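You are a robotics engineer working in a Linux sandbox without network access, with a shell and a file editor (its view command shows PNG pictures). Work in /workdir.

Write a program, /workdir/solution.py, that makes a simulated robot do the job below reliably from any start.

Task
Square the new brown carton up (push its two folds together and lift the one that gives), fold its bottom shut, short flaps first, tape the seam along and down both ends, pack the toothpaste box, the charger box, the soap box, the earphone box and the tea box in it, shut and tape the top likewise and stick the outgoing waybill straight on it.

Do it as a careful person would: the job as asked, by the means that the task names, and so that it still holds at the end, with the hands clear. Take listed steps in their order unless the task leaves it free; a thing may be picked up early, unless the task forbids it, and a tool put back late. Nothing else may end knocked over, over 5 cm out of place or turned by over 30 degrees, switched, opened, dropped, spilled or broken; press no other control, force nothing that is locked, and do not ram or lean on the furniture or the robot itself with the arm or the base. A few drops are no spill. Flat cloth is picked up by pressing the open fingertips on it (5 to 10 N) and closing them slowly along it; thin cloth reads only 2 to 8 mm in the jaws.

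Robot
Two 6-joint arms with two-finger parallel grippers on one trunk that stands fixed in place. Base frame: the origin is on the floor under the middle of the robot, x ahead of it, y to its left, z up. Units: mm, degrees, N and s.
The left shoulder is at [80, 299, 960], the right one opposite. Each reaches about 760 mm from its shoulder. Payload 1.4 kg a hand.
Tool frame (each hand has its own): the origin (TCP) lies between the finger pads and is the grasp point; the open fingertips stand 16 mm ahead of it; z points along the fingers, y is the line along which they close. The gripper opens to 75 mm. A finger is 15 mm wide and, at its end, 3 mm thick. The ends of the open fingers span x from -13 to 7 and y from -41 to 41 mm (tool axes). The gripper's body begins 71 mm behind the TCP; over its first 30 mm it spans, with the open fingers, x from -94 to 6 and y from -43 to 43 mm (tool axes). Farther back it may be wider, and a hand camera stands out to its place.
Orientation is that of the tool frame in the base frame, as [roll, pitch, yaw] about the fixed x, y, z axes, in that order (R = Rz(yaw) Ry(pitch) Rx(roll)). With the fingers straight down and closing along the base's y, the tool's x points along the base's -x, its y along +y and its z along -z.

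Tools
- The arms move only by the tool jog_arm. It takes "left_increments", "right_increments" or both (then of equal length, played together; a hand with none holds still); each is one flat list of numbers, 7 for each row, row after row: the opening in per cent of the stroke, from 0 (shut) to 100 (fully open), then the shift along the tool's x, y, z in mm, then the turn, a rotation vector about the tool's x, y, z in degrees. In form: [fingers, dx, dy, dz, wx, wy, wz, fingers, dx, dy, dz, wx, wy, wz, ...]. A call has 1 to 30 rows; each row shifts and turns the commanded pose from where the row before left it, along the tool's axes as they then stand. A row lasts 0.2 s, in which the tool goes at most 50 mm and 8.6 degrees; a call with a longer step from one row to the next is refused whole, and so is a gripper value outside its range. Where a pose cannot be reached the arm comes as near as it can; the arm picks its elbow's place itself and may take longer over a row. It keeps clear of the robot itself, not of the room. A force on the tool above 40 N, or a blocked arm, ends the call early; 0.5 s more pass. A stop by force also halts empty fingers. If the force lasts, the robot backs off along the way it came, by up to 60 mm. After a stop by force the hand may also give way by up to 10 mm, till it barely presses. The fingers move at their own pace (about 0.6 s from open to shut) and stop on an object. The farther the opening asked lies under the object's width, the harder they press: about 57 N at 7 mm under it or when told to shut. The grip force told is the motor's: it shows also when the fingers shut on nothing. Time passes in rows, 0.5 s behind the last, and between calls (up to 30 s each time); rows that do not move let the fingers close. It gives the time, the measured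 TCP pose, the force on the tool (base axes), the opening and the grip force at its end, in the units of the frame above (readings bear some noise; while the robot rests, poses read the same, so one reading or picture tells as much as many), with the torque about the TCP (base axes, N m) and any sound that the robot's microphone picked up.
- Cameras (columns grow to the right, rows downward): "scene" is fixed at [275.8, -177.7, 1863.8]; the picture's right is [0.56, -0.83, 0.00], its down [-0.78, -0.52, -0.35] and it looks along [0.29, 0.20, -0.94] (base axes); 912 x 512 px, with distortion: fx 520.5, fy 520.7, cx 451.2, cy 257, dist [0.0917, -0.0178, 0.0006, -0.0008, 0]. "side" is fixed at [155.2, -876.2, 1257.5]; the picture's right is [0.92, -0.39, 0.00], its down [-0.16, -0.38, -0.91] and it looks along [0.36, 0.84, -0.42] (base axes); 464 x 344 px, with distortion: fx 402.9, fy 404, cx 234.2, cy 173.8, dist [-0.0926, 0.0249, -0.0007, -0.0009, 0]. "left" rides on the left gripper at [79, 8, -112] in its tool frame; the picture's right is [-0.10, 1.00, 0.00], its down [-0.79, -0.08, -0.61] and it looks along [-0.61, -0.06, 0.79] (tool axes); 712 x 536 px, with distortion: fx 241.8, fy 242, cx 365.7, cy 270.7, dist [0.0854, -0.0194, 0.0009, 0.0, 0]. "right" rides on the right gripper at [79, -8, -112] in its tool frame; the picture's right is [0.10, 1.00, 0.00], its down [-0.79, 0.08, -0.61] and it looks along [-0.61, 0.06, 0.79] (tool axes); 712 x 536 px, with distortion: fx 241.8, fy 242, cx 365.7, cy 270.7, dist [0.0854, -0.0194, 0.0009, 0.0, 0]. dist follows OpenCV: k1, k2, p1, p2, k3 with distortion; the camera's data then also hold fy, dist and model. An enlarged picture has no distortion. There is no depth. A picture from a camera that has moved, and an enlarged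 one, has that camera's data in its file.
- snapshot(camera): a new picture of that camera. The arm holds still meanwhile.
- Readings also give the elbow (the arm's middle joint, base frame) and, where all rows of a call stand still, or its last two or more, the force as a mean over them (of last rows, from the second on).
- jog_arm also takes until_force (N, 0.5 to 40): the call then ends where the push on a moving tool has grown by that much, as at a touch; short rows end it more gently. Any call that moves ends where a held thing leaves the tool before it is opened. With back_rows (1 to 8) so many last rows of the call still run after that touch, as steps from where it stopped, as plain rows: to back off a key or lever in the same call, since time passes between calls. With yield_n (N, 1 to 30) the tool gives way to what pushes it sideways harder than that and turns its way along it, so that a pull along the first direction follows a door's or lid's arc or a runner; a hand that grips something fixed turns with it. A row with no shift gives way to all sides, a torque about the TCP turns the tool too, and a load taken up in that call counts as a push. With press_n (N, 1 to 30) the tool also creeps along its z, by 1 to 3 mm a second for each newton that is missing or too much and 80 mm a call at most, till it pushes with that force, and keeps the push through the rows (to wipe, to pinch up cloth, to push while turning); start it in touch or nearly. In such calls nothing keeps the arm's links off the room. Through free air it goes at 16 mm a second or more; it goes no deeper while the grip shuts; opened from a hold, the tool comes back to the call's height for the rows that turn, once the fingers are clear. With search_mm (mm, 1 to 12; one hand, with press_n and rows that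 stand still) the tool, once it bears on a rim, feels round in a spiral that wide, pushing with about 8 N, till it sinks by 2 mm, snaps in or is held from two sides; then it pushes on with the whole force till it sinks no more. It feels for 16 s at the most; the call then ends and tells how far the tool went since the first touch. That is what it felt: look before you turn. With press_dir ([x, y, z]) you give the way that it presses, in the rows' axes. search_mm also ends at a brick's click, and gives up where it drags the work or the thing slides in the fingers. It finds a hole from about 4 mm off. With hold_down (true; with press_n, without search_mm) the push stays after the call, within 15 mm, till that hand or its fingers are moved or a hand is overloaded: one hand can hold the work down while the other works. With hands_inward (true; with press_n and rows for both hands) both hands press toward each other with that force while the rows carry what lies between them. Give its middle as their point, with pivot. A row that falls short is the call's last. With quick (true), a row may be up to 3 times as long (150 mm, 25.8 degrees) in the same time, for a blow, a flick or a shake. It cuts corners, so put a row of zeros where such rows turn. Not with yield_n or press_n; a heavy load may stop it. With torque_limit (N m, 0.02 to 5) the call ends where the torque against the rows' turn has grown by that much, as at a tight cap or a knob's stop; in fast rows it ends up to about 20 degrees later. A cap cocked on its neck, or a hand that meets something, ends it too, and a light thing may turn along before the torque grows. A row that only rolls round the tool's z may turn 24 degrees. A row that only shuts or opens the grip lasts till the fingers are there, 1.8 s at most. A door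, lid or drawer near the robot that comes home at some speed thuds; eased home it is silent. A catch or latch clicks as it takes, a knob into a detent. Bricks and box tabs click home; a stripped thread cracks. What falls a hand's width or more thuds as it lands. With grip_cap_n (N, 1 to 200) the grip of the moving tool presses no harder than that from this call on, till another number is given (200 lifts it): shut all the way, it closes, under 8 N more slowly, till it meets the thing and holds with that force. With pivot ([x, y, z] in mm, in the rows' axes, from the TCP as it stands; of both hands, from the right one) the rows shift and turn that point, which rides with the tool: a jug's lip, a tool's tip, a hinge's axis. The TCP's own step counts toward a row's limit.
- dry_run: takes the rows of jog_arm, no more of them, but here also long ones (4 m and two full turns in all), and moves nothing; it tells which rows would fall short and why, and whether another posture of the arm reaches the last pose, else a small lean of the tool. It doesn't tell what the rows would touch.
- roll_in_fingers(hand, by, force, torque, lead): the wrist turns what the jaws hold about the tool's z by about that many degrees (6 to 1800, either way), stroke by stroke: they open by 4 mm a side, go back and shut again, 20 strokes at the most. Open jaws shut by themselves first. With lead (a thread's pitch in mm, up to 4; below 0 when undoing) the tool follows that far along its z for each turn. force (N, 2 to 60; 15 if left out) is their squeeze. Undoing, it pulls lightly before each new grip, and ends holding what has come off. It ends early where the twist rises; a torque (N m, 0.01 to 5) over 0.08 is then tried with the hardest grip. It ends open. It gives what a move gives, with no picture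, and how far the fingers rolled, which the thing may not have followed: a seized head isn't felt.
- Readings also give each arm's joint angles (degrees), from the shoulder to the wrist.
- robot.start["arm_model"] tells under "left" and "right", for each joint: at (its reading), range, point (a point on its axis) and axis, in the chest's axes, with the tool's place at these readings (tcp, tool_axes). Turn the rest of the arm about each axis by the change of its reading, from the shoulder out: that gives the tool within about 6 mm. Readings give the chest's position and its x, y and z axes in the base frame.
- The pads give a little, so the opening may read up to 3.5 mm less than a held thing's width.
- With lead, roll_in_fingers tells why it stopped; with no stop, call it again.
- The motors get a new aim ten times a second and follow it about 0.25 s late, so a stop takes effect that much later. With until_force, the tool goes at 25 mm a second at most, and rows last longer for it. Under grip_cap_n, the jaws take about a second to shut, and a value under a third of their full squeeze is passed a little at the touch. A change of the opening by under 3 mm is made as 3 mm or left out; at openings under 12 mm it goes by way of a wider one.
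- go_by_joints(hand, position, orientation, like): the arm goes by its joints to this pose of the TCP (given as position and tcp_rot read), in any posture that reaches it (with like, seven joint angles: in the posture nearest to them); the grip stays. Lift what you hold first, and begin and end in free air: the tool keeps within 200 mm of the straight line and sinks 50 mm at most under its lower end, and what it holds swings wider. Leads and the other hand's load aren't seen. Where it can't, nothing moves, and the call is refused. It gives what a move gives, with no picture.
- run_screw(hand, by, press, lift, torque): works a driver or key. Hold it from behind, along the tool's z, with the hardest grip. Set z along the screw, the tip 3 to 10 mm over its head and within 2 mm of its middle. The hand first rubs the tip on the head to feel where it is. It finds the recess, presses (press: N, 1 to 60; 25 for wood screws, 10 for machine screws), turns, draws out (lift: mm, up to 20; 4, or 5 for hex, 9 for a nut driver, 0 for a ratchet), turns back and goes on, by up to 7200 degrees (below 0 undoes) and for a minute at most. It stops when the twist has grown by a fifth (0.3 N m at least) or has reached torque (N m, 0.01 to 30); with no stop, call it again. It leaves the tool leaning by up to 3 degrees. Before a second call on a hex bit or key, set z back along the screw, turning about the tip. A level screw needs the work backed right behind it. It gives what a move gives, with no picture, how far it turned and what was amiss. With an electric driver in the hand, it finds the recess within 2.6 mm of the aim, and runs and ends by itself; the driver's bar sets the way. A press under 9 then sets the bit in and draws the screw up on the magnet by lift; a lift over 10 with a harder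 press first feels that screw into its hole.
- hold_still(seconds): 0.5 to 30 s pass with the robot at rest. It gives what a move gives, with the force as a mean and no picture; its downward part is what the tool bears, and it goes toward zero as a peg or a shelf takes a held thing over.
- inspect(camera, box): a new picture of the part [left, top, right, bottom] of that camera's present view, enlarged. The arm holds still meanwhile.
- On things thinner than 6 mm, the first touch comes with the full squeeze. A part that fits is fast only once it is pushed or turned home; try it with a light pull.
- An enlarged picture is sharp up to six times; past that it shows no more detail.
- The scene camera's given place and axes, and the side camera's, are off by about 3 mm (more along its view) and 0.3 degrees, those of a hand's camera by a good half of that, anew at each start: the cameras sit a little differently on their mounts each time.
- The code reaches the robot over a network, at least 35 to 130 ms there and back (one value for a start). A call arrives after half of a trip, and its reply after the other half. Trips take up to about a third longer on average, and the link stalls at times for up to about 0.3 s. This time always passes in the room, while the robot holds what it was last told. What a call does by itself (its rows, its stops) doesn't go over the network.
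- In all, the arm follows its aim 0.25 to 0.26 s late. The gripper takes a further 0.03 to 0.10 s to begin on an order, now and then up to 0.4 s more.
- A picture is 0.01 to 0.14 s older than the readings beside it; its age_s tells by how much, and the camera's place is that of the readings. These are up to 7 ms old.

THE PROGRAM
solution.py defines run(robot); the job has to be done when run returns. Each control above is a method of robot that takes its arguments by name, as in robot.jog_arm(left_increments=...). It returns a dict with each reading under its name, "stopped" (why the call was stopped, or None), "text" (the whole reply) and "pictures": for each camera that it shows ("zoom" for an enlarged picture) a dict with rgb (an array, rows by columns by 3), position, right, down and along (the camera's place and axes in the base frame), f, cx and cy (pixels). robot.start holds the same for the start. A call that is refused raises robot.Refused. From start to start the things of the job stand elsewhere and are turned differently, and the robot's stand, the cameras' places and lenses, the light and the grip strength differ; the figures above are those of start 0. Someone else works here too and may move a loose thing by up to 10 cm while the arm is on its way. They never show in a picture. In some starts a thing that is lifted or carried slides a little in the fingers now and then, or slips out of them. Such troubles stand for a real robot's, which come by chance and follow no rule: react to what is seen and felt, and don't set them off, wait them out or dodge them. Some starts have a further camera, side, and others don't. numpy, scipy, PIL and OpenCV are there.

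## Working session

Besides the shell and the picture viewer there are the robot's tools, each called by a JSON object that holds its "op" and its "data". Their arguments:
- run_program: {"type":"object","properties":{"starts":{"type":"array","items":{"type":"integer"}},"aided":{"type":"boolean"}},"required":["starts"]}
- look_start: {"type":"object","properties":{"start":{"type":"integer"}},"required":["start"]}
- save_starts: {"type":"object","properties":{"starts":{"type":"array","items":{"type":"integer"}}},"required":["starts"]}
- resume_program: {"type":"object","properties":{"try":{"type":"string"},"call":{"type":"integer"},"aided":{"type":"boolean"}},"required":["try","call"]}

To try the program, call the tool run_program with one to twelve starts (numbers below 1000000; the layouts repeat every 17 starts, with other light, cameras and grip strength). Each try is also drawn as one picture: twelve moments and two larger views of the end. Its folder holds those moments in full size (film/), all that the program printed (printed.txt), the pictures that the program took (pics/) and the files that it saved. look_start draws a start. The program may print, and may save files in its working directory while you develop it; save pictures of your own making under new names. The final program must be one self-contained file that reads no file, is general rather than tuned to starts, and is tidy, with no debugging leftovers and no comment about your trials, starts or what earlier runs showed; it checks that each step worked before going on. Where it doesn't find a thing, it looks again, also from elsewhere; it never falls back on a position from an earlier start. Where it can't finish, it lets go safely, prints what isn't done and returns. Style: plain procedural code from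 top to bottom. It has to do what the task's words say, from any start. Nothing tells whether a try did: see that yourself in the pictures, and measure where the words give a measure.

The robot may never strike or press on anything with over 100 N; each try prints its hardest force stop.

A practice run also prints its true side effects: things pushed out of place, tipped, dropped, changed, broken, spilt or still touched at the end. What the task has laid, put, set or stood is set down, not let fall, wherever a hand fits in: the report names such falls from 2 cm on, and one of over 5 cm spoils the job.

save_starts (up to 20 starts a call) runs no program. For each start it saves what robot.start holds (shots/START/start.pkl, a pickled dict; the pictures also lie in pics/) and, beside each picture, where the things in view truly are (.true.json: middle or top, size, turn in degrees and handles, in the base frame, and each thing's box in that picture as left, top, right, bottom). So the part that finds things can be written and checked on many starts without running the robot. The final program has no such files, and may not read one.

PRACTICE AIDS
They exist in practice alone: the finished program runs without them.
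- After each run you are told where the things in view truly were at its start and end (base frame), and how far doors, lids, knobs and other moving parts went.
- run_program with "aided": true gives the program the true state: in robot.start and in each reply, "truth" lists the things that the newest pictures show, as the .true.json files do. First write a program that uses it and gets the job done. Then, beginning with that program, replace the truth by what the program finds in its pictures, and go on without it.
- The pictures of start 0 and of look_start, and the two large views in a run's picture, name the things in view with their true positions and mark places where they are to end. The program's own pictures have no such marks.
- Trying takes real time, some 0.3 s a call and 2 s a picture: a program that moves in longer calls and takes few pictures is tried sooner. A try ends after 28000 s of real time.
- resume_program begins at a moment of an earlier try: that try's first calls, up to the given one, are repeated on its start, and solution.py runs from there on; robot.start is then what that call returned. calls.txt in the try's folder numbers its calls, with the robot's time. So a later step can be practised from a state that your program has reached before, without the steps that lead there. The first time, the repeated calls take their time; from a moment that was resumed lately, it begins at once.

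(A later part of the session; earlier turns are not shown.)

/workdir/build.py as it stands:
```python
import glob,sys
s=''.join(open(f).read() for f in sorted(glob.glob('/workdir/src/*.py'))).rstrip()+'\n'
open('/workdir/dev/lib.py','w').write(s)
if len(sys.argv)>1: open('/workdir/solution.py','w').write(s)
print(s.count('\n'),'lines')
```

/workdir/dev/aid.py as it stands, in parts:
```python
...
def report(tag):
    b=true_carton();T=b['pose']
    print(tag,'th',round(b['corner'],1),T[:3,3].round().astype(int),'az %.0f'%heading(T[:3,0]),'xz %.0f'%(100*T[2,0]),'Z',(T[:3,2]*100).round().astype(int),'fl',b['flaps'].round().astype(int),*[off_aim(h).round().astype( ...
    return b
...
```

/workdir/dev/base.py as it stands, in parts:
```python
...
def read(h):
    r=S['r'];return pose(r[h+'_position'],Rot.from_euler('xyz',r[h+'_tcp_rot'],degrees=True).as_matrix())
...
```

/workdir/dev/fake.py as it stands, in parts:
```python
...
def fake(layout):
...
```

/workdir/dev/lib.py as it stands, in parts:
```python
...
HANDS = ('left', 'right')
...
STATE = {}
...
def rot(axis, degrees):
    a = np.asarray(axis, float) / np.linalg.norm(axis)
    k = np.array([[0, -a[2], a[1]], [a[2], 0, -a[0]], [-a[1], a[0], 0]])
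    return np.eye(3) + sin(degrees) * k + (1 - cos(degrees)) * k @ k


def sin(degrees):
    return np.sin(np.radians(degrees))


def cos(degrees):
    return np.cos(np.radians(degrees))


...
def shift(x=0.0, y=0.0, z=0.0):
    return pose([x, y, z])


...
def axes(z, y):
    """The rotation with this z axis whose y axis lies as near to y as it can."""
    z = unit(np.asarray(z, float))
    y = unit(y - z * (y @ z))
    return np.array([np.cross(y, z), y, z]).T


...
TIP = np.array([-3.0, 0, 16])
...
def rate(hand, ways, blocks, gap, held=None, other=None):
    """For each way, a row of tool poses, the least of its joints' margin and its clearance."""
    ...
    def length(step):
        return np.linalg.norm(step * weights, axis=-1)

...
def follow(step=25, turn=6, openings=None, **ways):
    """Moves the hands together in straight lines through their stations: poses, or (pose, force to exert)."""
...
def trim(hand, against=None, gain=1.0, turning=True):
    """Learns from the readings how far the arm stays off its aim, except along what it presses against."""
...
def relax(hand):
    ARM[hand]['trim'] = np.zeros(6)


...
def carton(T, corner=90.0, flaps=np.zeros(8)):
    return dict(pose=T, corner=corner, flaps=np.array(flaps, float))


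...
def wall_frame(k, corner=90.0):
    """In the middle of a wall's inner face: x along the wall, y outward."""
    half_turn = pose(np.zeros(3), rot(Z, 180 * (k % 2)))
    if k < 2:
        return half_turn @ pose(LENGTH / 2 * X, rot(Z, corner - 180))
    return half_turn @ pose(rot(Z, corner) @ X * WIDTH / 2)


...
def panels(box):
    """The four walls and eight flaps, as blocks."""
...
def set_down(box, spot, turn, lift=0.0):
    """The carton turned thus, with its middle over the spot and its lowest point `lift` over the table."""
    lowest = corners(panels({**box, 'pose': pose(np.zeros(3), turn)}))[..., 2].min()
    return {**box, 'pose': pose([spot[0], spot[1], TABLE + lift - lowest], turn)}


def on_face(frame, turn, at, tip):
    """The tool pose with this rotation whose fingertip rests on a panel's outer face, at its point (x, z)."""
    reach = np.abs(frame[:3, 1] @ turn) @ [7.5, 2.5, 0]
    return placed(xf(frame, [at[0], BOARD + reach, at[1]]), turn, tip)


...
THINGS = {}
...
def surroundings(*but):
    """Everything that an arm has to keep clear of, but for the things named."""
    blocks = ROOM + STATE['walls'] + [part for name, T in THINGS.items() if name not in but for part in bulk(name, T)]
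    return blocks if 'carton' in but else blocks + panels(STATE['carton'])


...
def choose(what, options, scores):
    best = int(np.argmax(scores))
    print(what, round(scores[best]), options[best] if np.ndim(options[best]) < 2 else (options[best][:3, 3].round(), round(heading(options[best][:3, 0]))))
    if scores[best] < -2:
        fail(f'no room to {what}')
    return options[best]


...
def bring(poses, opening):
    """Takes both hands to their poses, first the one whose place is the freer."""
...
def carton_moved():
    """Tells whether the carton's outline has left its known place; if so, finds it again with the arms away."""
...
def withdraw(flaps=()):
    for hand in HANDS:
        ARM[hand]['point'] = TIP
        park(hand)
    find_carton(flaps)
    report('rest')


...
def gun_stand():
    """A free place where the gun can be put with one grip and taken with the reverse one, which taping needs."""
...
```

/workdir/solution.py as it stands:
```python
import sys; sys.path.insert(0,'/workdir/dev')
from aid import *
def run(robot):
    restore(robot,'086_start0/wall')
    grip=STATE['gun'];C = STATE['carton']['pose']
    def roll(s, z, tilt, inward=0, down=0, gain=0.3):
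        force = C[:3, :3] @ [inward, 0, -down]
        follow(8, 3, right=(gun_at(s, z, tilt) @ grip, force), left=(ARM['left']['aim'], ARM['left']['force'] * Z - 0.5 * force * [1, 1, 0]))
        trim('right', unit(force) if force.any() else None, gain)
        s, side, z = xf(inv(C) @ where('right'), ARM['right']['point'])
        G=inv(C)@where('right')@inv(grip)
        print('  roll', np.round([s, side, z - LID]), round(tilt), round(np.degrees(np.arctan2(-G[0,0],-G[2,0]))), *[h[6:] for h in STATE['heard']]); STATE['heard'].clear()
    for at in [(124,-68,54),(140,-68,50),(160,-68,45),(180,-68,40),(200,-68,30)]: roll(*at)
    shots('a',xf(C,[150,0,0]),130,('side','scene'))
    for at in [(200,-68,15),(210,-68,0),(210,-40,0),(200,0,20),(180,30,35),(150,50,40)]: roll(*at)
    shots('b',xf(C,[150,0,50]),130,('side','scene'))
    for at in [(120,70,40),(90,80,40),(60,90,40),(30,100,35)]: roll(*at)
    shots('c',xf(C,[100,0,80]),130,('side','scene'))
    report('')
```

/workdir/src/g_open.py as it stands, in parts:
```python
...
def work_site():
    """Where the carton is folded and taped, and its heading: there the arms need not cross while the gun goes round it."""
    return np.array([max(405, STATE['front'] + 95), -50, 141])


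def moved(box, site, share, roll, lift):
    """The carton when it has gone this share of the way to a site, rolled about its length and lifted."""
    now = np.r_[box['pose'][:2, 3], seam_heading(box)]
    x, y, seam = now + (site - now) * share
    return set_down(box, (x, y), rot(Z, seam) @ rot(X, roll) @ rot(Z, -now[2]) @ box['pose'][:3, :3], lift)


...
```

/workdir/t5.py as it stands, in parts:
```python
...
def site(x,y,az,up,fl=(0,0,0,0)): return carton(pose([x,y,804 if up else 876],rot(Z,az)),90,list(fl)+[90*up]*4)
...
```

```bash
cd /workdir; cat src/g_open.py
```

```text
# ---------------------------------------------------------------- handling the carton

def left_fold():
    """On the table under the lying carton's left fold: y points along the long walls, away from the carton."""
    box = STATE['carton']
    return pose(box['pose'][:3, 3] * [1, 1, 0] + TABLE * Z, rot(Z, seam_heading(box) - 90)) @ shift(0, (LENGTH + WIDTH * cos(box['corner'])) / 2)


def at_left_fold(F, pitch, aside, slide, up, roll=35):
    return F @ placed([aside, -slide, up], rot(Y, -pitch) @ rot(X, -roll) @ lean(), TIP - 3 * Y)


def slide_flat_carton():
    """Slides the flat carton under two fingertips to where both arms are strong, square to the robot."""
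    box = STATE['carton']
    now = np.r_[box['pose'][:2, 3], seam_heading(box)]
    best = np.array([max(375, STATE['front'] + 90), 20, 90])
    sites = [np.array([x, y, seam]) for x in best[0] + np.arange(-45, 61, 15) for y in now[1] + np.arange(-30, 31, 10) for seam in (83, 90, 97)]

    def sheet(site):
        return [block([*site[:2], TABLE], site[2], [374, 252, 10])]

    site = choose('lay the carton', sites, [50 + min(20, room_for(sheet(site))) + min(0, room_for(sheet((site + now) / 2)))
                                            - np.abs(site - best) @ [0.3, 0.1, 1] for site in sites])
    if np.abs(site - now) @ [1, 1, 3] < 25:
        return
    frames = [pose([*at[:2], TABLE + 9], rot(Z, at[2] - 90)) for at in np.linspace(now, site, 3)]
    options = [(pitch, ahead) for pitch in (0, 10, 20, 30) for ahead in (-30, 0, 30)]

    def pressing(hand, pitch, ahead):
        return [placed(xf(F, [ahead, 115 * SIDE[hand], 0]), lean(0, pitch), TIP) for F in frames]

    ways = {hand: pressing(hand, *choose('press on the carton', options, rate(hand, [pressing(hand, *o) for o in options], surroundings('carton'), 0)))
            for hand in HANDS}
    bring({hand: shift(z=25) @ ways[hand][0] for hand in HANDS}, 0)
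    if carton_moved():
        return slide_flat_carton()
    pull = {hand: 2 * unit(ways[hand][-1][:3, 3] - ways[hand][0][:3, 3]) for hand in HANDS}
    follow(10, **{hand: [way[0], (way[0], -6 * Z)] + [(T, pull[hand] - 6 * Z) for T in way[1:]] + [way[-1], shift(z=45) @ way[-1]]
                  for hand, way in ways.items()})
    STATE['carton'] = flat_carton(*site)
    find_carton(corner=0.1)
    report('slid')


def push_folds_together(force, roll):
    """Squeezes the flat carton between the shut fingers and lifts it until it gives. Tells whether it did."""
    F = left_fold()
    along, free = F[:3, 1], surroundings('carton')

    def right_at(pitch, aside, slide, angle, up=0):
        place = [aside, -slide - LENGTH - 3 - WIDTH * cos(angle), 140 * sin(angle) + up]
        return F @ placed(place, rot(Y, -pitch) @ rot(X, 3 + angle / 6) @ lean(), TIP + 3 * Y)

    options = [(pitch, aside) for pitch in (0, 8, 16, 24, 32) for aside in (0, -15, 15)]
    cost = np.array([pitch / 4 + abs(aside) / 5 for pitch, aside in options])
    low = choose('reach the left fold', options, np.minimum(15, rate(
        'left', [[at_left_fold(F, *o, slide, 0) for slide in (-10, 60)] for o in options], free, 0) + 12) - cost + 12)
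    high = choose('reach the right fold', options, np.minimum(15, rate(
        'right', [[right_at(*o, 8, 0), right_at(*o, 60, 100)] for o in options], free, 0) + 6) - cost + 12)

    def left(slide, up, push=None, down=0):
        T = at_left_fold(F, *low, slide, up, roll)
        return T if push is None else (T, -push * along - down * Z)

    def right(slide, angle, up, push=None, down=0):
        T = right_at(*high, slide, angle, up)
        return T if push is None else (T, push * along - down * Z)

    def width():
        return (xf(where('left'), TIP) - xf(where('right'), TIP)) @ along

    bring({'left': left(-10, 22), 'right': right(8, 0, 22)}, 0)
    if carton_moved():
        return False
    follow(6, left=[left(-8, 0), left(-8, 3, 0, 4), left(0, 3, 6, 4)], right=[right(7, 0, -4), right(7, 0, 0, 0, 3), right(0, 0, 0, 6, 4)])
    follow(10, left=left(0, 3, force, 4), right=right(0, 0, 0, min(force, 17), 0.6 * force))
    flat = width()
    follow(6, left=left(0, 28, force), right=right(0, 0, 0, min(force, 17), 0.6 * force))
    report('left up')
    follow(8, left=[left(0, 28, force), left(0, 8, 15)], right=[right(0, 6, 6, min(force, 18)), right(0, 22, 4, 15)])
    report('right up %.0f' % (flat - width()))
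    gave = flat - width() > 8
    if gave:
        stations = [(32, 10), (45, 7), (62, 6), (80, 5), (95, 5)]
        follow(10, left=[left(0, 4, push, 1) for _, push in stations], right=[right(0, angle, 0, push) for angle, push in stations])
        follow(12, left=[left(0, 16, 5), left(60, 16, 5)], right=[right(0, 95, 0, 5), right(60, 95, 0, 5)])
        report('open')
        follow(12, left=[left(60, 16, 2), left(55, 16), left(40, 20), left(20, 45)],
               right=[right(60, 75, 0, 2), right(60, 55, 0), right(60, 30, 0), right(85, 30, 45)])
        STATE['carton'] = set_down({**STATE['carton'], 'corner': 45}, xf(F, [0, -60 - (LENGTH + WIDTH * cos(45)) / 2, 0]), STATE['carton']['pose'][:3, :3])
    else:
        follow(10, left=[left(0, 3, 4, 2), left(-10, 15)], right=[right(0, 0, 0, 4, 2), right(10, 0, 15)])
    return gave


def bend_past_square():
    """Takes the raised fold between the open fingers and bends the walls well past square, since they spring back."""
    F, box = left_fold(), STATE['carton']
    along, free, corner = F[:3, 1], surroundings('carton'), box['corner']

    def right_at(pitch, angle, up=0, back=0):
        place = [0, -back - LENGTH - 3 - WIDTH * cos(angle), 138 * sin(angle) - 1 + up]
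        return F @ placed(place, rot(Y, -pitch) @ rot(X, 24) @ lean(), TIP - 20 * Y)

    pitches = [0, 8, 16, 24, 32]
    low = choose('reach the left fold', pitches, rate('left', [[at_left_fold(F, p, 0, -12, 0)] for p in pitches], free, 0) + 10)
    high = choose('reach the right fold', pitches, rate('right', [[right_at(p, a) for a in (corner, 90, 135)] for p in pitches], free, 40))
    bring({'left': at_left_fold(F, low, 0, -14, 22), 'right': right_at(high, corner, 30, 10)}, {'left': 0, 'right': 53})
    follow(10, left=at_left_fold(F, low, 0, -10, 0), right=right_at(high, corner, 0, 8))
    angles = np.linspace(corner, 100, 4)
    follow(10, left=[(at_left_fold(F, low, 0, 0, 2), -4 * along - 3 * Z)],
           right=[(right_at(high, angle), 3 * along - np.clip(angle - 55, 0, 42) / 6 * Z) for angle in angles])
    report('square')
    follow(20, left=[at_left_fold(F, low, 0, -20, 8), at_left_fold(F, low, 0, -70, 70)])
    STATE['carton'] = set_down({**box, 'corner': 125}, xf(F, [0, -70, 0]), box['pose'][:3, :3])
    park('left')
    follow(10, right=[(right_at(high, angle), -3 * Z) for angle in (110, 120, 130, 138)])
    report('over')
    wait(10)
    follow(10, right=[right_at(high, angle, 5) for angle in (125, 110, 95, 80)] + [right_at(high, 80, 50)])
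    STATE['carton'] = set_down({**box, 'corner': 85}, xf(F, [0, -116, 0]), box['pose'][:3, :3])
    park('right')


def square_up():
    slide_flat_carton()
    for force, roll in ((21, 38), (23, 35), (23, 41), (26, 38), (26, 32), (28, 40), (28, 35)):
        if push_folds_together(force, roll):
            find_carton(corner=30)
            report('rests')
            if STATE['carton']['corner'] > 20:
                break
    else:
        fail('the carton does not open')
    bend_past_square()
    find_carton(corner=15)
    report('squared')


def work_site():
    """Where the carton is folded and taped, and its heading: there the arms need not cross while the gun goes round it."""
    return np.array([max(405, STATE['front'] + 95), -50, 141])


def moved(box, site, share, roll, lift):
    """The carton when it has gone this share of the way to a site, rolled about its length and lifted."""
    now = np.r_[box['pose'][:2, 3], seam_heading(box)]
    x, y, seam = now + (site - now) * share
    return set_down(box, (x, y), rot(Z, seam) @ rot(X, roll) @ rot(Z, -now[2]) @ box['pose'][:3, :3], lift)


def stand_up():
    """Pinches the upper flap of the lying carton and stands it up at the work site, with that end on top."""
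    box, site = STATE['carton'], work_site()
    way = [moved(box, site, *step) for step in ((0, 0, 0), (0, 12, 6), (0.2, 25, 22), (0.5, 45, 26))]
    standing = moved(box, site, 1, 90, 0)
    edge = pose(xf(standing['pose'], [0, WIDTH / 2, 0]) * [1, 1, 0] + TABLE * Z, rot(Z, site[2]))
    way += [{**box, 'pose': edge @ pose(lift * Z, rot(X, -tilt)) @ inv(edge) @ standing['pose']} for tilt, lift in ((18, 20), (18, 0), (10, 0), (3, 0))]
    bends = (-16, -6, 0, 0, 0, 0, 7, 14)

    def pinching(slant, flip, aside):
        grip = pose([aside, BOARD / 2, 52], rot(Y, slant) @ axes(-Z, flip * Y))
        poses = [b['pose'] @ flap_frame(3, bend, b['corner']) @ grip for b, bend in zip(way, bends)]
        poses[0][:3, 3] = (box['pose'] @ flap_frame(3, box['flaps'][3], box['corner']) @ grip)[:3, 3]
        return [poses[0] @ shift(z=-60)] + poses + [pose(poses[-1][:3, 3] + 62 * Z, rot(edge[:3, 0], -12) @ poses[-1][:3, :3])]

    options = [(slant, flip, aside) for slant in range(-15, 61, 15) for flip in (1, -1) for aside in (-75, -50, -25, 0)]
    scores = rate('right', [pinching(*o) for o in options], surroundings('carton'), 37)
    poses = pinching(*choose('pinch the flap', options, np.minimum(scores, 20) + [o[2] / 15 for o in options]))
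    travel('right', poses[0], surroundings(), 50)
    settle('right')
    if carton_moved():
        return stand_up()
    follow(15, right=poses[1])
    fingers(5, right=0)
    report('pinched %.1f' % finger_gap('right'))
    follow(12, 4, right=poses[2:6])
    report('up')
    settle('right', within=4)
    follow(8, 3, right=poses[6:9])
    report('down')
    fingers(4, right=25)
    follow(15, openings={'right': 70}, right=poses[9])
    STATE['carton'] = standing
    park('right')
    find_carton(corner=4)
    report('stands')


def carry(spot, seam, roll=0, corner=None):
    """Takes the carton between both hands by its short walls, and sets it down turned and rolled about its length."""
    box = STATE['carton']
    T, start = box['pose'], seam_heading(box)
    tilt = rot(Z, -start) @ T[:3, :3]
    corner = corner or box['corner']

    def at(t, lift):
        bent = {**box, 'corner': box['corner'] * (1 - t) + corner * t}
        return set_down(bent, T[:2, 3] * (1 - t) + np.array(spot) * t, rot(Z, start + (seam - start) * t) @ rot(X, roll * t) @ tilt, lift)

    lift = 35 if roll else 18
    way = [box] + [at(t, lift) for t in np.linspace(0, 1, 7 if roll else 3)] + [at(1, -3)]
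    walls, grips = {}, {}
    options = [(slant, turn, flip) for slant in (20, 30, 40, 50) for turn in range(0, 360, 15) for flip in (1, -1)]

    def grip(slant, turn, flip):
        towards = rot(Y, turn) @ X
        return on_face(np.eye(4), axes(towards * sin(slant) - Y * cos(slant), flip * np.cross(Y, towards)), (0, 0), 55)

    for k, hand in enumerate(HANDS):
        walls[hand] = np.array([b['pose'] @ wall_frame(k, b['corner']) for b in way])
        ways = np.array([walls[hand] @ grip(*option) for option in options])
        scores = np.minimum(rate(hand, ways, surroundings('carton'), 55), rate(hand, ways[:, :1], panels(box), 55))
        grips[hand] = grip(*choose('take the carton by its ends', options, scores))

    def off(k, gap):
        return {hand: walls[hand][k] @ shift(0, gap) @ grips[hand] for hand in HANDS}

    def pressed(ks, force):
        return {hand: [(walls[hand][k] @ grips[hand], -force * walls[hand][k][:3, 1]) for k in ks] for hand in HANDS}

    bring(off(0, 22), 73)
    report('near')
    follow(6, **off(0, -2))
    report('touch')
    follow(8, **pressed([0], 10))
    report('squeezed')
    for k in range(1, len(way) - 1):
        follow(12, 4, **pressed([k], 10))
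        report('carried')
    follow(6, **pressed([-1], 10))
    report('down')
    follow(8, **off(-1, 25))
    STATE['carton'] = at(1, 0)
    for hand in HANDS:
        park(hand)
    find_carton(corner=5)
    report('stands')
```

```bash
cd /workdir; cat src/h_flaps.py src/i_pick.py
```

```text
# ---------------------------------------------------------------- folding the flaps
# A style of folding is the hand's rotation and the point of it that pushes.

FLEX = 0.7      # mm by which fingers and card give for each N, unseen by the motors
FOLDER = ('left', 'right', 'right', 'left')
PUSH_SPOTS = ((0, 58), (-8, 58), (-10, 58), (0, 58))
OVERBENT = 146


def touching(k, style, fold, force=0):
    """The pose in which the hand rests on a flap that is folded thus, and its push."""
    box = STATE['carton']
    frame = box['pose'] @ flap_frame(k, fold, box['corner'])
    return on_face(frame @ shift(0, -FLEX * force), style[0], PUSH_SPOTS[k], style[1]), -force * frame[:3, 1]


def on_flap(k, style, fold, force=0):
    T, push = touching(k, style, fold, force)
    return eased(FOLDER[k], T, style[1]), push


def folding_ways(k, last):
    """The styles in which a flap can be folded this far, the folds and poses that they pass, and their scores.

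    Past square the shut fingers push. Otherwise the upper one of the open fingers does, and the lower one ends on the wall.
    """
    box, hand = STATE['carton'], FOLDER[k]
    wall = (box['pose'] @ wall_frame(k))[:3, :3]
    if last == OVERBENT:
        styles = [(lean(heading(-wall[:, 1]), tilt, spin + half), TIP)
                  for tilt in range(-20, 41, 10) for spin in range(-30, 31, 10) for half in (0, 180)]
    else:
        styles = [(wall @ rot(X, -tilt) @ rot(Y, slant) @ axes(-Z, flip * Y), TIP - 39 * flip * Y)
                  for tilt in (32, 38) for slant in range(-40, 41, 10) for flip in (1, -1)]
    folds, gap = [-22, 20, *np.arange(last, 45, -20)[::-1]], 75 * (last != OVERBENT)
    ways = np.array([eased(hand, [touching(k, style, fold)[0] for fold in folds], style[1]) for style in styles])
    states = [surroundings('carton') + panels(with_folds(box, [k], max(fold, 0))) for fold in folds]
    if k == 1 and gap:
        states[-1] += [panels(with_folds(box, [3], fold))[7] for fold in (30, 60)]
    scores = [rate(hand, ways[:, j:j + 1], state, gap) for j, state in enumerate(states)]
    return styles, folds, ways, np.min(scores + [clearance(hand, posture(hand, ways[:, -1]), panels(box)[k:k + 1], 0) + 12], 0)


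def pinching(held, grip, k, fold):
    """The pose of the hand that pinches one flap while another is folded thus.

    The unbraced carton would shear under the first push; leaning the pinched flap in presses its free end on the table.
    """
    return STATE['carton']['pose'] @ flap_frame(held, np.interp(fold, (30, 80), (18, 8)) * (k == 0)) @ grip


def beside(hand, ways, others):
    """A score for how far each way stays from the other arm; a soft arm is told to go well beyond where it stands."""
    gaps = np.min([clearance(hand, q, [], 40, None, other) for q, other in zip(posture(hand, ways).transpose(1, 0, 2), others)], 0)
    return np.minimum(gaps, gaps / 3)


def overall(*scores):
    """The least of these scores, with a little regard for the others."""
    scores = np.minimum(25, np.broadcast_arrays(*scores))
    return scores.min(0) + scores.sum(0) / 20


def push_flap(k, style, last, anchor):
    """Folds a flap step by step, going on only when the fingers have caught up. anchor gives the other hand's station."""
    hand, fold = FOLDER[k], 36
    ARM[hand]['point'] = style[1]
    follow(10, **{hand: on_flap(k, style, 0)})
    for _ in range(20):
        push = on_flap(k, style, fold, 7.5 + 1.5 * (k > 1))
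        if not follow(12, **{hand: push, other_hand(hand): anchor(fold, push[1] * [1, 1, 0])}):
            break
        report('flap %d %d' % (k, fold))
        _, lag, out = (off_aim(hand) - off_aim(other_hand(hand)) * [1, 1, 0]) @ (STATE['carton']['pose'] @ flap_frame(k, fold))[:3, :3]
        caught_up = lag < 6 + 3 * (fold == 88) and out > -10
        if caught_up and fold == last:
            STATE['carton'] = with_folds(STATE['carton'], [k], 90)
            return
        trim(hand, gain=0.7)
        trim(other_hand(hand), Z, 0.6, turning=False)
        fold = min(last, fold + 13 * caught_up)
    fail('a flap does not fold')


def fold_pinching(k, last, held, s):
    """Folds a flap while the other hand holds the light carton by a standing flap. Unless it is overbent, stays on it."""
    box, hand = STATE['carton'], FOLDER[k]
    holder = other_hand(hand)
    styles, folds, ways, scores = folding_ways(k, last)
    grips = [pose([s, BOARD / 2, 56], rot(Y, slant) @ axes(-Z, flip * Y)) for slant in range(-45, 46, 5) for flip in (1, -1)]
    standing = box['pose'] @ flap_frame(held, box['flaps'][held], box['corner'])
    grip_scores = rate(holder, [[lifted(holder, 45, standing @ grip), standing @ grip, pinching(held, grip, k, 0)] for grip in grips],
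                       surroundings('carton') + [panels(box)[4 + j] for j in range(4) if j != held], 45)
    pairs = [(i, j) for j in np.flatnonzero(grip_scores > -2) for i in np.argsort(-scores)[:25]]
    gaps = {j: beside(hand, ways, [as_obstacle(holder, posture(holder, pinching(held, grips[j], k, fold)), 20) for fold in folds])
            for j in {j for _, j in pairs}}
    i, j = choose('fold a flap', pairs, [overall(scores[i], grip_scores[j], gaps[j][i]) for i, j in pairs])
    print('   apart', [round(scores[i]), round(grip_scores[j]), round(gaps[j][i])])
    style, grip = styles[i], grips[j]
    bring({hand: ways[i][0], holder: lifted(holder, 45, standing @ grip)}, {hand: 100 * (last != OVERBENT), holder: 60})
    if carton_moved():
        return fold_pinching(k, last, held, s)
    follow(12, **{holder: standing @ grip})
    settle(holder)
    fingers(5, **{holder: 0})
    report('pinched %.1f' % finger_gap(holder))
    if not 1 < finger_gap(holder) < 7:
        fail('the flap is not between the fingers')
    follow(8, 4, **{holder: (pinching(held, grip, k, 0), -5 * Z)})
    STATE['carton'] = {**box, 'corner': 90}
    push_flap(k, style, last, lambda fold, push: (pinching(held, grip, k, fold), -push - 5 * Z))
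    pinch = pinching(held, grip, k, last)
    if last == OVERBENT:
        wait(12)
        relax(hand)
        follow(12, **{hand: off_flap(k, style, last), holder: pinch})
    relax(holder)
    follow(**{holder: pinch})
    fingers(4, **{holder: 60})
    follow(15, **{holder: lifted(holder, 45, pinch)})
    return style


def fold_pressing(k):
    """Folds a long flap and stays on it, while the other hand holds the carton where it has just folded one."""
    hand = FOLDER[k]
    styles, folds, ways, scores = folding_ways(k, 88)
    gaps = beside(hand, ways, [other_arm(hand)] * len(folds))
    i = choose('fold a flap', range(len(styles)), overall(scores, gaps))
    print('   apart', [round(scores[i]), round(gaps[i])])
    travel(hand, ways[i][0], surroundings(), 100)
    settle(hand)
    pressing = ARM[other_hand(hand)]['aim']
    push_flap(k, styles[i], 88, lambda fold, push: (pressing, -push - 11 * Z))
    return styles[i]


def off_flap(k, style, last):
    """The stations by which the fingers let a flap spring back and leave it."""
    return [on_flap(k, style, last - 25, 4), on_flap(k, style, 0.55 * last), lifted(FOLDER[k], 35, on_flap(k, style, 0.3 * last)[0])]


def withdraw(flaps=()):
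    for hand in HANDS:
        ARM[hand]['point'] = TIP
        park(hand)
    find_carton(flaps)
    report('rest')


def fold_short_flaps(packed):
    """They are bent far in, so that they stay down; over the boxes there is room for that at one end only."""
    fold_pinching(0, OVERBENT, 1, 0)
    withdraw()
    save('short0')
    if not packed:
        fold_pinching(1, OVERBENT, 3, -85)
        withdraw()
        save('shorts')


def fold_long_flaps(packed):
    if packed:
        short = fold_pinching(1, 92, 3, -85)
        far = fold_pressing(3)
        relax('right')
        follow(15, right=[on_flap(1, short, 90), lifted('right', 50, on_flap(1, short, 50)[0])])
    else:
        far = fold_pinching(3, 88, 2, -25)
    near = fold_pressing(2)
    follow(left=on_flap(3, far, 88, 12), right=on_flap(2, near, 88, 12))
    wait(10)
    for hand in HANDS:
        relax(hand)
    follow(12, left=off_flap(3, far, 90), right=off_flap(2, near, 90))
    STATE['carton'] = with_folds(STATE['carton'], (2, 3), 53)
    withdraw((2, 3))


def fold_flaps(packed):
    fold_short_flaps(packed)
    fold_long_flaps(packed)


# ---------------------------------------------------------------- picking and placing

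def find_near(name, views, reach):
    """Looks for a thing round its known place. Tells how far it has moved, or None if it is not seen."""
    old = THINGS[name]
    yaw = heading(old[:3, 0])
    score, T = search(name, views, old[:2, 3], (reach, reach), yaw + np.arange(-40, 41, 8) if name in ('gun', 'feeder') else yaw + np.arange(-90, 90, 9))
    print('  near', name, round(score, 2), (T[:2, 3] - old[:2, 3]).round(), round(wrap(heading(T[:3, 0]) - yaw)))
    if score < 0.3:
        return None
    THINGS[name] = sharpen(SHAPES[name], T, views)
    return np.linalg.norm(THINGS[name][:2, 3] - old[:2, 3]) + abs(wrap(heading(THINGS[name][:3, 0]) - yaw))


def find_thing(name, hand):
    """Finds a thing exactly with a hand's camera, looking again from elsewhere while it is not seen."""
    views = []
    for choice in range(4):
        middle = corners(bulk(name, THINGS[name])).mean((0, 1))
        views += look_from(hand, middle, (260, 300, 340), surroundings(), choice)
        if find_near(name, views + [look('scene')] * (choice > 0), 130 + 40 * choice) is not None:
            return
    fail(f'the {name} is not to be seen')


def held_balls(name, grip):
    """Balls, in the tool's frame, that fill a thing held thus."""
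    balls = []
    for middle, _, half in bulk(name, np.eye(4)):
        radius = min(half[1], half[2]) + 2
        counts = np.ceil(half[:2] / radius).astype(int)
        xs, ys = (np.linspace(-1, 1, count) * max(side - radius, 0) for count, side in zip(counts, half))
        balls += [(*xf(inv(grip), middle + [x, y, 0]), radius) for x in xs for y in ys]
    return np.array(balls)


def pick(hand, name, best_grip, opening=100):
    """Takes a thing by the grip that suits where it lies, and lifts it. Gives that grip, in the thing's frame."""
    width = SHAPES[name][0]['size'][1]
    for _ in range(4):
        find_thing(name, hand)
        grip = best_grip()
        travel(hand, shift(z=85) @ THINGS[name] @ grip, surroundings(), opening)
        known = THINGS[name]
        if (find_near(name, [look(hand), look('scene')], 130) or 0) > 25:
            continue
        THINGS[name] = known
        follow(15, **{hand: shift(z=45) @ known @ grip})
        settle(hand)
        follow(10, **{hand: known @ grip})
        settle(hand)
        fingers(5, **{hand: 0})
        print('  gap', finger_gap(hand), off_aim(hand).round(1))
        if abs(finger_gap(hand) + 1.5 - width) < 5:
            weight, centre = WEIGHTS[name]
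            ARM[hand].update(held=held_balls(name, grip), weight=[(weight * Z, xf(inv(grip), centre))])
            del THINGS[name]
            follow(12, **{hand: shift(z=70) @ known @ grip})
            return grip
        fingers(4, **{hand: opening})
        follow(15, **{hand: shift(z=85) @ known @ grip})
    fail(f'the {name} cannot be gripped')


def let_go(hand, opening):
    ARM[hand].update(held=None, weight=[], point=TIP, trim=np.zeros(6))
    send({hand: [command(hand, ARM[hand]['q'])] * 2})
    fingers(4, **{hand: opening})


def put(hand, name, T, grip):
    """Sets the held thing down on the table at T."""
    travel(hand, shift(z=45) @ T @ grip, surroundings())
    settle(hand)
    follow(8, **{hand: T @ grip})
    let_go(hand, 90)
    THINGS[name] = T
    follow(15, **{hand: shift(z=85) @ T @ grip})
```

```bash
cd /workdir; cat t16.py dev/fake.py; cat src/e_find.py
```

```text
import sys; sys.path.insert(0,'/workdir/dev')
from fake import *
for L in map(int,sys.argv[1:]):
    r=fake(L);site=work_site();t0=time.time()
    lib.print=lambda *a:LOG.append(str(a[1])) if 'apart' in str(a[0]) else 0
    def lying():STATE['carton']=set_down({**flat_carton(375,20,90),'corner':88},(site[0]-30,-20),rot(Z,90)@rot(X,-90))
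    def bottom():STATE['carton']=set_down(carton(np.eye(4),88),site[:2],rot(Z,site[2]))
    def top():STATE['carton']=set_down(carton(np.eye(4),92,[0]*4+[90]*4),site[:2],rot(Z,site[2]));LOG.append('|')
    def gun():STATE['stand']=gun_stand();move_gun(STATE['stand'])
    for f in(gun,lying,stand_up,bottom,lambda:fold_flaps(False),tape_seam,top,lambda:fold_flaps(True),tape_seam):
        try:f()
        except RuntimeError as e:
            import traceback;LOG.append('<'+str(e)+' @'+'>'.join(f.name for f in traceback.extract_tb(e.__traceback__)[1:4])+'>');break
    print(L,*LOG,round(time.time()-t0))
from off import *
import copy
LAY=pickle.load(open('/workdir/dev/layouts.pkl','rb'))
GUNS={}
class Fake:
    class Refused(Exception):pass
    def __init__(s):
        s.T={h:PARKED[h].copy() for h in HANDS};s.gap={h:75. for h in HANDS};s.t=0;s.n=0;s.width={h:2.6 for h in HANDS};s.start=s.reply()
    def reply(s):
        r=dict(stopped=None,text='',clock=s.t)
        for h in HANDS:
            T=links(h,ARM[h]['q'])[1] if h in ARM and s.n else s.T[h]
            r.update({h+'_position':T[:3,3],h+'_tcp_rot':Rotation.from_matrix(T[:3,:3]).as_euler('xyz',degrees=True),h+'_finger_gap':s.gap[h],h+'_contact_force':np.zeros(3),h+'_grip_force':0})
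        return r
    def jog_arm(s,**k):
        s.n+=1
        for h in HANDS:
            if h+'_increments' in k:
                r=np.reshape(k[h+'_increments'],(-1,7));s.gap[h]=max(r[-1,0]*.75,s.width[h]);n=len(r)
        s.t+=.2*n+.6;return s.reply()
    def hold_still(s,seconds):s.t+=seconds;return s.reply()
def fake(layout):
    STATE.clear();ARM.clear();THINGS.clear();r=Fake();begin(r);L=copy.deepcopy(LAY[layout])
    THINGS.update(L['things']);STATE.update(walls=L['walls'],front=L['front'],left=L['left'],carton=flat_carton(*L['flat']))
    if 'gun' not in THINGS:THINGS['gun']=pose([L['front']+60,L['flat'][1]-300,TABLE])
    lib.report=lambda tag:None;lib.save=lambda n:0;lib.print=lambda *a:None
    lib.find_carton=lambda *a,**k:0
    lib.carton_moved=lambda:False
    def ft(name,hand):r.width[hand]=SHAPES[name][0]['size'][1]-1.5
    lib.find_thing=ft
    def lg(hand,o,f=lib.__dict__.setdefault('_let_go',lib.let_go)):r.width[hand]=2.6;f(hand,o)
    lib.let_go=lg
    lib.find_near=lambda *a:0
    lib.look=lambda *a,**k:None
    LOG.clear();lib.choose=quiet_choose
    return r
LOG=[]
def quiet_choose(what,options,scores):
    b=int(np.argmax(scores));LOG.append(f'{what.split()[0]}:{scores[b]:.0f}')
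    if scores[b]<-2:fail('no room to '+what)
    return options[b]


# ---------------------------------------------------------------- finding the things

def flat_carton(x, y, seam):
    return set_down(carton(np.eye(4), 2.0), (x, y), rot(Z, seam) @ rot(X, -90))


def carton_outline(view, box, leeway):
    """The outline of the brown patches that lie where the carton is expected."""
    expected = np.zeros(view['rgb'].shape[:2], 'u1')
    for middle, turn, half in panels(box):
        pixels = project(view, middle + (CUBE * (half + leeway)) @ turn.T)
        if (pixels[:, 0] > -1e4).all():
            cv2.fillConvexPoly(expected, cv2.convexHull(pixels.astype('i4')), 1)
    return outline(view, tint(view)[0] - tint(view)[1] > 0.28, is_brown(view) & (expected > 0))


def spot_flat_carton(view):
    """Where the large brown sheet lies, and the heading of its length."""
    points = grid(shift(z=TABLE + 8), np.arange(100, 800, 4), np.arange(-450, 450, 4))
    brown = grow(grow(grow(sample(view, is_brown(view), points) > 0.5, 2), -14), 12)
    for patch in patches(brown, 2500)[:1]:
        (x, y), (a, b), angle = cv2.minAreaRect(points[patch][:, :2].astype('f4'))
        spot = [x, y, (angle + 45) % 90 + 45]
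        seen = [carton_outline(view, flat_carton(*spot), 50)]
        spot, gaps = fit(lambda p: ray_gaps(seen, panels(flat_carton(*p))), spot, [50, 50, 10], (25, 8, 3))
        if (np.abs(gaps) < 4).sum() > 70:
            return spot
    return None


def seam_heading(box):
    return heading(box['pose'][:3, 0])


def fit_carton(views, flaps, corner, leeway):
    """The carton that best explains its outline in these views, and the share of the outline that it explains."""
    box = STATE['carton']
    tilt = rot(Z, -seam_heading(box)) @ box['pose'][:3, :3]
    seen = [carton_outline(view, box, leeway + 30) for view in views]

    def model(values):
        return set_down(with_folds({**box, 'corner': values[3]}, flaps, values[4:]), values[:2], rot(Z, values[2]) @ tilt)

    best = 0, box
    for offset in ((0, 0), (1, 0), (0, 1), (-1, 0), (0, -1)):
        if best[0] < 0.88 and sum(len(lines) for _, lines in seen) > 40:
            guess = np.r_[box['pose'][:2, 3] + leeway * np.array(offset), seam_heading(box), box['corner'], box['flaps'][list(flaps)]]
            values, gaps = fit(lambda p: ray_gaps(seen, panels(model(p))), guess,
                               np.r_[leeway, leeway, leeway / 3, corner, [15] * len(flaps)], (20, 7, 2.5))
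            best = max(best, (np.mean(np.abs(gaps) < 3), model(values)), key=lambda found: found[0])
    return best


def find_carton(flaps=(), corner=1.0, leeway=30):
    """Corrects the carton's place, its corner angle and these flaps; while they do not fit its outline, looks from elsewhere too."""
    middle = STATE['carton']['pose'][:3, 3]
    for attempt, hands in enumerate(((), (), ('left',), HANDS)):
        views = []
        for hand in hands:
            views += look_from(hand, middle, (380, 420, 460), surroundings() + [block(middle, 0, [420, 420, 260])], attempt)
            park(hand)
        share, box = fit_carton(views + [look('scene', middle, 280 + 30 * attempt)], flaps, corner, leeway + 35 * attempt)
        print('  found', box['pose'][:2, 3].round(), round(seam_heading(box), 1), round(box['corner'], 1), box['flaps'].round(), round(share, 2))
        if share > 0.8 - 0.07 * attempt:
            STATE['carton'] = box
            return
    fail('the carton is not to be seen as it should stand')


def carton_moved():
    """Tells whether the carton's outline has left its known place; if so, finds it again with the arms away."""
    box = STATE['carton']
    seen = carton_outline(look('scene', box['pose'][:3, 3], 280), box, 110)
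    if len(seen[1]) < 25 or np.mean(np.abs(ray_gaps([seen], panels(box))) < 6) > 0.6:
        return False
    for hand in HANDS:
        follow(**{hand: shift(z=40) @ ARM[hand]['aim']})
        park(hand)
    find_carton(leeway=110)
    return True


def unhidden(view, points):
    """How much a view counts at each point: nothing where an arm is in the way, little where it looks askew."""
    T = view_pose(view)
    rays = unit(points - T[:3, 3])
    clear = np.ones(view['rgb'].shape[:2], 'u1')
    for middles, radii in view['arms']:
        sizes = (radii + 10) * view['lens'][0, 0] / np.linalg.norm(middles - T[:3, 3], axis=1)
        for pixel, size in zip(project(view, middles).astype(int).tolist(), sizes):
            cv2.circle(clear, pixel, int(size), 0, -1)
    weight = sample(view, clear, points) * rays[..., 2] ** 4
    if view['camera'] in HANDS:
        x, y, z = np.moveaxis(rays @ (T @ inv(view['place']))[:3, :3], -1, 0)
        between = (np.abs(y) < (view['gap'] / 2 - 6) / 160 * np.hypot(x, z)) & (x > -1.3 * z)
        weight *= (x > -0.55 * z) | (np.abs(y) > (view['gap'] / 2 + 24) / 72 * np.abs(x)) | between
    else:
        weight *= points[..., 0] > 190
    return weight


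def likeness(views, points, colour):
    """How much the views agree that this colour is seen at each point."""
    total, weights = 0, 0.05
    for view in views:
        weight = unhidden(view, points)
        seen = cv2.GaussianBlur(sample(view, tint(view).transpose(1, 2, 0), points), (0, 0), 1.2)
        spread = np.array([0.07, 0.06, 0.45]) + 0.3 * np.abs(colour)
        total, weights = total + weight * np.exp(-(((seen - colour) / spread) ** 2).sum(2) / 2), weights + weight
    return total / weights


def covers(part, points, margin=0):
    x, y = np.moveaxis(np.abs(points[..., :2] - part['at']), -1, 0)
    length, width = np.array(part['size'][:2]) / 2 + margin
    return np.hypot(x, y) < length if part.get('round') else (x < length) & (y < width)


def search(name, views, middle, reach, yaws=range(-90, 90, 10)):
    """Where a thing's colours are seen best with bare table round them, and how well."""
    parts, span = SHAPES[name], 4 * (max(abs(part['at'][0]) + part['size'][0] // 2 for part in SHAPES[name]) // 4 + 7)
    xs, ys = (np.arange(m - r - span, m + r + span, 4.0) for m, r in zip(middle, reach))
    maps = [likeness(views, grid(shift(z=TABLE + part['size'][2]), xs, ys), part['colour']) for part in parts]
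    maps.append(likeness(views, grid(shift(z=TABLE + 15), xs, ys), np.zeros(3)))
    best, inner = (-1, None), int(span // 4)
    for yaw in yaws:
        local = grid(pose(np.zeros(3), rot(Z, -yaw)), *[np.arange(-span, span + 1, 4)] * 2)
        masks = [covers(part, local, -4) & ~np.any([covers(top, local) for top in parts[k + 1:]] + [local[..., 2] > 0], 0)
                 for k, part in enumerate(parts)]
        masks.append(np.any([covers(part, local, 24) for part in parts], 0) & ~np.any([covers(part, local, 8) for part in parts], 0))
        means = [cv2.filter2D(image, -1, mask / mask.sum())[inner:-inner, inner:-inner] for image, mask in zip(maps, masks)]
        score = np.prod(np.maximum(means, 0), 0) ** (1 / len(means))
        i, j = np.unravel_index(np.argmax(score), score.shape)
        if score[i, j] > best[0]:
            best = score[i, j], pose([xs[i + inner], ys[j + inner], TABLE], rot(Z, yaw))
    return best


def rim(part):
    """Points along the edge of a part's top, and the directions that lead outward there."""
    length, width, height = part['size']
    if part.get('round'):
        outward = np.array([rot(Z, angle) @ X for angle in range(0, 360, 10)])
        points = outward * length / 2
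    else:
        sides = [(s * X, Y, length, width) for s in (-1, 1)] + [(s * Y, X, width, length) for s in (-1, 1)]
        outward = np.repeat([side[0] for side in sides], 12, 0)
        points = np.array([out * far / 2 + t * along * wide for out, along, far, wide in sides for t in np.linspace(-0.44, 0.44, 12)])
    return points + [*part['at'], height], outward


def sharpen(parts, T, views):
    """Shifts and turns a pose until the edges of the parts' tops lie on the edges in the pictures."""
    points, outward = map(np.concatenate, zip(*map(rim, parts)))
    weights = [unhidden(view, xf(T, points)[None]) for view in views]
    for step, turn in ((2.5, 3), (1.2, 1.5), (0.5, 0.6)):
        tries = [T @ pose([step * x, step * y, 0], rot(Z, turn * w)) for x in range(-3, 4) for y in range(-3, 4) for w in range(-3, 4)]
        sides = [np.array([xf(M, points + s * (0.7 + 0.7 * step) * outward) for M in tries]) for s in (-1, 1)]
        score = 0
        for view, weight in zip(views, weights):
            if weight.mean() > 0.3 * max(map(np.mean, weights)):
                inside, outside = (sample(view, tint(view).transpose(1, 2, 0), side) for side in sides)
                score = score + (np.tanh(np.linalg.norm((inside - outside) * [3, 3, 1], axis=2)) * weight).sum(1)
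        T = tries[int(np.argmax(score))]
    return T


def unknown_things(near):
    """What the arms keep clear of while they do not know what stands on the table."""
    return ROOM + [ANYTHING, block([near + 500, 0, TABLE], 0, [500, 3000, 560]),
                   block([500, 650, 1000], 0, [1500, 300, 1000]), block([100, 500, 1021], 0, [300, 110, 50])]


def calibrate(views, spot):
    """Finds the errors of the arms and of the scene camera with which all views agree on the flat carton."""
    def gaps(values):
        STATE['scene error'], ARM['left']['errors'], ARM['right']['errors'] = np.split(values[3:], [6, 18])
        return ray_gaps(seen, panels(flat_carton(*values[:3])))

    start = np.r_[spot, np.zeros(30)]
    leeway = np.r_[30, 30, 5, [3] * 3, [0.3] * 3, ([1.0] * 6 + [2.5] * 3 + [2, 2, 3]) * 2]
    seen = [carton_outline(view, flat_carton(*spot), 45) for view in views]
    values, left = fit(gaps, start, leeway, (25, 8, 3, 1.5))
    if np.median(np.abs(left)) > 3:
        fail('the cameras do not agree on where the carton lies')
    for hand in HANDS:
        ARM[hand]['aim'] = tool_pose(hand, ARM[hand]['q'])
    return values[:3]


def find_room(views):
    """Finds the table's front edge, the wall with the door on the left, and the card that stands behind the carton."""
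    xs, ys = np.arange(100, 1100, 4), np.arange(-500, 700, 4)
    points = grid(shift(z=TABLE), xs, ys)
    bare = likeness(views, points, np.zeros(3)) > 0.3
    front = xs[np.argmax(bare.sum(1) > 40)]
    left = ys[::-1][np.argmax(bare[(xs > front) & (xs < front + 600)].sum(0)[::-1] > 25)]
    STATE.update(front=front, left=left)
    STATE['walls'] = [block([500, left + 150, 1000], 0, [1500, 300, 1000]), block([front - 130, left, 1021], 0, [260, 120, 50])]
    x, y = STATE['carton']['pose'][:2, 3]
    solid = grow(grow(~bare & (points[..., 0] > x + 200) & (np.abs(points[..., 1] - y) < 420), -12), 12)
    foot = np.c_[xs[np.argmax(solid, 0)], ys][solid.any(0)]
    near, slope = np.median(foot[np.abs(foot[:, 1] - y) < 100, 0]), 0
    (near, slope), gaps = fit(lambda p: foot[:, 0] - p[0] - p[1] * (foot[:, 1] - y), [near, slope], [100, 0.3], (20, 6))
    foot = foot[np.abs(gaps) < 15]
    card = pose(np.r_[(foot[0] + foot[-1]) / 2, TABLE], rot(Z, -np.degrees(np.arctan(slope))) @ rot(Y, 30))
    STATE['walls'].append((xf(card, [50, 0, 170]), card[:3, :3], np.array([50, np.linalg.norm(foot[-1] - foot[0]) / 2 + 10, 170])))


def tour(hand, middle, blocks):
    """Pictures of the flat carton from postures that differ as much as they can."""
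    poses, q = viewpoints(hand, middle, (280, 330, 400), blocks)
    chosen = [int(np.argmax(margin(q)))]
    for _ in range(6):
        chosen.append(int(np.argmax(np.linalg.norm((q[:, None] - q[chosen]) * [2, 1.5, 1.5, 1, 1, 0.6], axis=2).min(1))))
    views = []
    for k in sorted(chosen, key=lambda k: q[k, 5]):
        travel(hand, poses[k], blocks)
        views.append(look(hand))
    return views


def look_from(hand, target, distances, blocks, choice=0):
    """A picture of the target from as straight above as the arm easily gets, or from a lesser choice of place."""
    poses, q = viewpoints(hand, target, distances, blocks)
    if len(poses) == 0:
        return []
    steep = -(poses[:, :3, :3] @ SIGHT)[:, 2]
    order = np.argsort(np.abs(q - ARM[hand]['q']).max(1) / 300 - steep - np.minimum(margin(q), 25) / 200)
    travel(hand, poses[order[7 * choice % len(order)]], blocks)
    return [look(hand)]


def look_round(views):
    """Adds pictures from the hands of those parts of the table that the arms hid from the scene camera."""
    x = STATE['carton']['pose'][0, 3]
    points = grid(shift(z=TABLE + 35), np.arange(STATE['front'] - 20, x + 260, 10), np.arange(-540, STATE['left'] - 30, 10))
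    tried = np.zeros(points.shape[:2], bool)
    for _ in range(7):
        unseen = (np.max([unhidden(view, points) for view in views], 0) < 0.5) & ~tried
        depth = cv2.distanceTransform(np.pad(unseen, 1).astype('u1'), cv2.DIST_L2, 3)[1:-1, 1:-1]
        if depth.max() < 2.9:
            break
        target = points.reshape(-1, 3)[np.argmax(depth)]
        tried |= np.linalg.norm(points - target, axis=2) < 50
        views += look_from(HANDS[int(target[1] < 0)], target, (340, 290), ROOM + STATE['walls'] + [ANYTHING])


def survey():
    """Calibrates arms and cameras on the flat carton, and finds everything on the table."""
    for hand in HANDS:
        travel(hand, PARKED[hand], unknown_things(330), 100)
    for _ in range(3):
        whole = look('scene')
        spot = spot_flat_carton(whole)
        if spot is not None:
            break
    else:
        fail('the flat carton is not to be seen')
    blocks, middle = unknown_things(spot[0]), np.r_[spot[:2], TABLE]
    close, wide = [look('scene', middle, 240)], [whole]
    for hand in HANDS:
        close += tour(hand, middle, blocks)
        travel(hand, PARKED[hand], blocks)
    STATE['carton'] = flat_carton(*calibrate(close, spot))
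    find_room(wide + close)
    look_round(wide)
    find_room(wide + close)
    for name in SHAPES:
        score, T = search(name, wide, (500, 0), (340, 660))
        print(name, round(score, 2))
        if score > 0.25:
            THINGS[name] = sharpen(SHAPES[name], T, wide)
    for hand in HANDS:
        park(hand)
    STATE['views'] = close, wide
```

```bash
cd /workdir; python3 - <<'E'
s=open('src/g_open.py').read()
i=s.index('def carry(spot')
s=s[:i]+'''def carried(box, site, roll):
    """The states through which the carton goes to a site, rolled about its length."""
    lift = 28 if roll else 12
    return [box] + [moved(box, site, t, roll * t, lift) for t in np.linspace(0, 1, 5)] + [moved(box, site, 1, roll, -2)]


def end_grips(way, k):
    """How the open fingers can stand on a short wall, in its frame, and how well each suits the carton's way."""
    towards = [rot(Y, turn) @ X for turn in range(0, 360, 15)]
    grips = np.array([on_face(np.eye(4), axes(d * sin(slant) - Y * cos(slant), flip * np.cross(Y, d)), -back * d[[0, 2]], TIP)
                      for slant in (30, 40, 50, 60) for d in towards for flip in (1, -1) for back in (0, 20)])
    ways = np.array([box['pose'] @ wall_frame(k, box['corner']) for box in way]) @ grips[:, None]
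    return grips, np.minimum(rate(HANDS[k], ways, surroundings('carton'), 55), rate(HANDS[k], ways[:, :1], panels(way[0]), 55))


def carry(site, roll=0):
    """Squeezes the carton between both hands by its short walls, and sets it down at a site, rolled about its length."""
    way = carried(STATE['carton'], site, roll)
    grips = {hand: choose('take the carton by its ends', *end_grips(way, k)) for k, hand in enumerate(HANDS)}

    def holding(box, gap, force=0):
        walls = {hand: box['pose'] @ wall_frame(k, box['corner']) for k, hand in enumerate(HANDS)}
        return {hand: (wall @ shift(0, gap) @ grips[hand], -force * wall[:3, 1]) for hand, wall in walls.items()}

    bring({hand: T for hand, (T, _) in holding(way[0], 22).items()}, 73)
    if carton_moved():
        return carry(site, roll)
    report('near')
    follow(6, **holding(way[0], -2))
    follow(8, **holding(way[0], -4, 9))
    report('squeezed')
    for box in way[1:]:
        follow(12, 4, **holding(box, -4, 9))
        for hand in HANDS:
            trim(hand, box['pose'][:3, 0], 0.5, turning=False)
        report('carried')
    for hand in HANDS:
        relax(hand)
    follow(8, **holding(way[-1], 0))
    follow(12, **holding(way[-1], 25))
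    STATE['carton'] = moved(way[0], site, 1, roll, 0)
    withdraw()
'''
open('src/g_open.py','w').write(s)
E
python3 build.py; cat > t18.py <<'E'
import sys; sys.path.insert(0,'/workdir/dev')
from fake import *
for L in map(int,sys.argv[1:]):
    r=fake(L);site=work_site();STATE['stand']=gun_stand();THINGS['gun']=STATE['stand']
    print(L,STATE['front'],site,THINGS['gun'][:2,3])
    b=set_down(carton(np.eye(4),88,[90]*4+[0]*4),site[:2]+[15,10],rot(Z,site[2]+10))
    for x in (400,440,480,520):
      for y in (-40,0):
        o=[]
        for az in (80,90,100,110):
            s=np.array([x,y,az]);w=carried(b,s,0);b1=moved(b,s,1,0,0);w2=carried(b1,np.array([x,y,az]),90)
            o.append([round(end_grips(ww,k)[1].max()) for ww in (w,w2) for k in (0,1)])
        print(x,y,*o)
E
time python3 -W ignore t18.py 0
```

```text
1691 lines
0 312 [407 -50 141] [ 360. -240.]
400 -40 [31, -4, 29, 11] [31, 9, 24, 15] [31, 25, 19, 16] [31, 28, 24, 2]
400 0 [31, 1, 27, 12] [31, 11, 28, 24] [31, 25, 14, 24] [31, 28, 18, 3]
440 -40 [31, 10, 25, 14] [31, 23, 30, 10] [31, 28, 26, 9] [31, 28, 24, 5]
440 0 [28, 13, 14, 19] [31, 25, 19, 20] [31, 28, 24, 17] [31, 28, 18, 5]
480 -40 [28, 23, 15, 19] [31, 28, 26, 24] [31, 28, 30, 11] [31, 28, 27, -1]
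480 0 [28, 20, 14, 21] [31, 28, 29, 21] [31, 28, 23, 11] [31, 28, 25, -1]
520 -40 [28, 26, 17, 22] [31, 28, 27, 12] [31, 28, 32, 5] [31, 28, 32, -21]
520 0 [28, 22, 12, 25] [31, 28, 21, 29] [31, 28, 26, 13] [31, 28, 27, -18]
real	0m8.445s
user	0m8.241s
sys	0m0.165s
```

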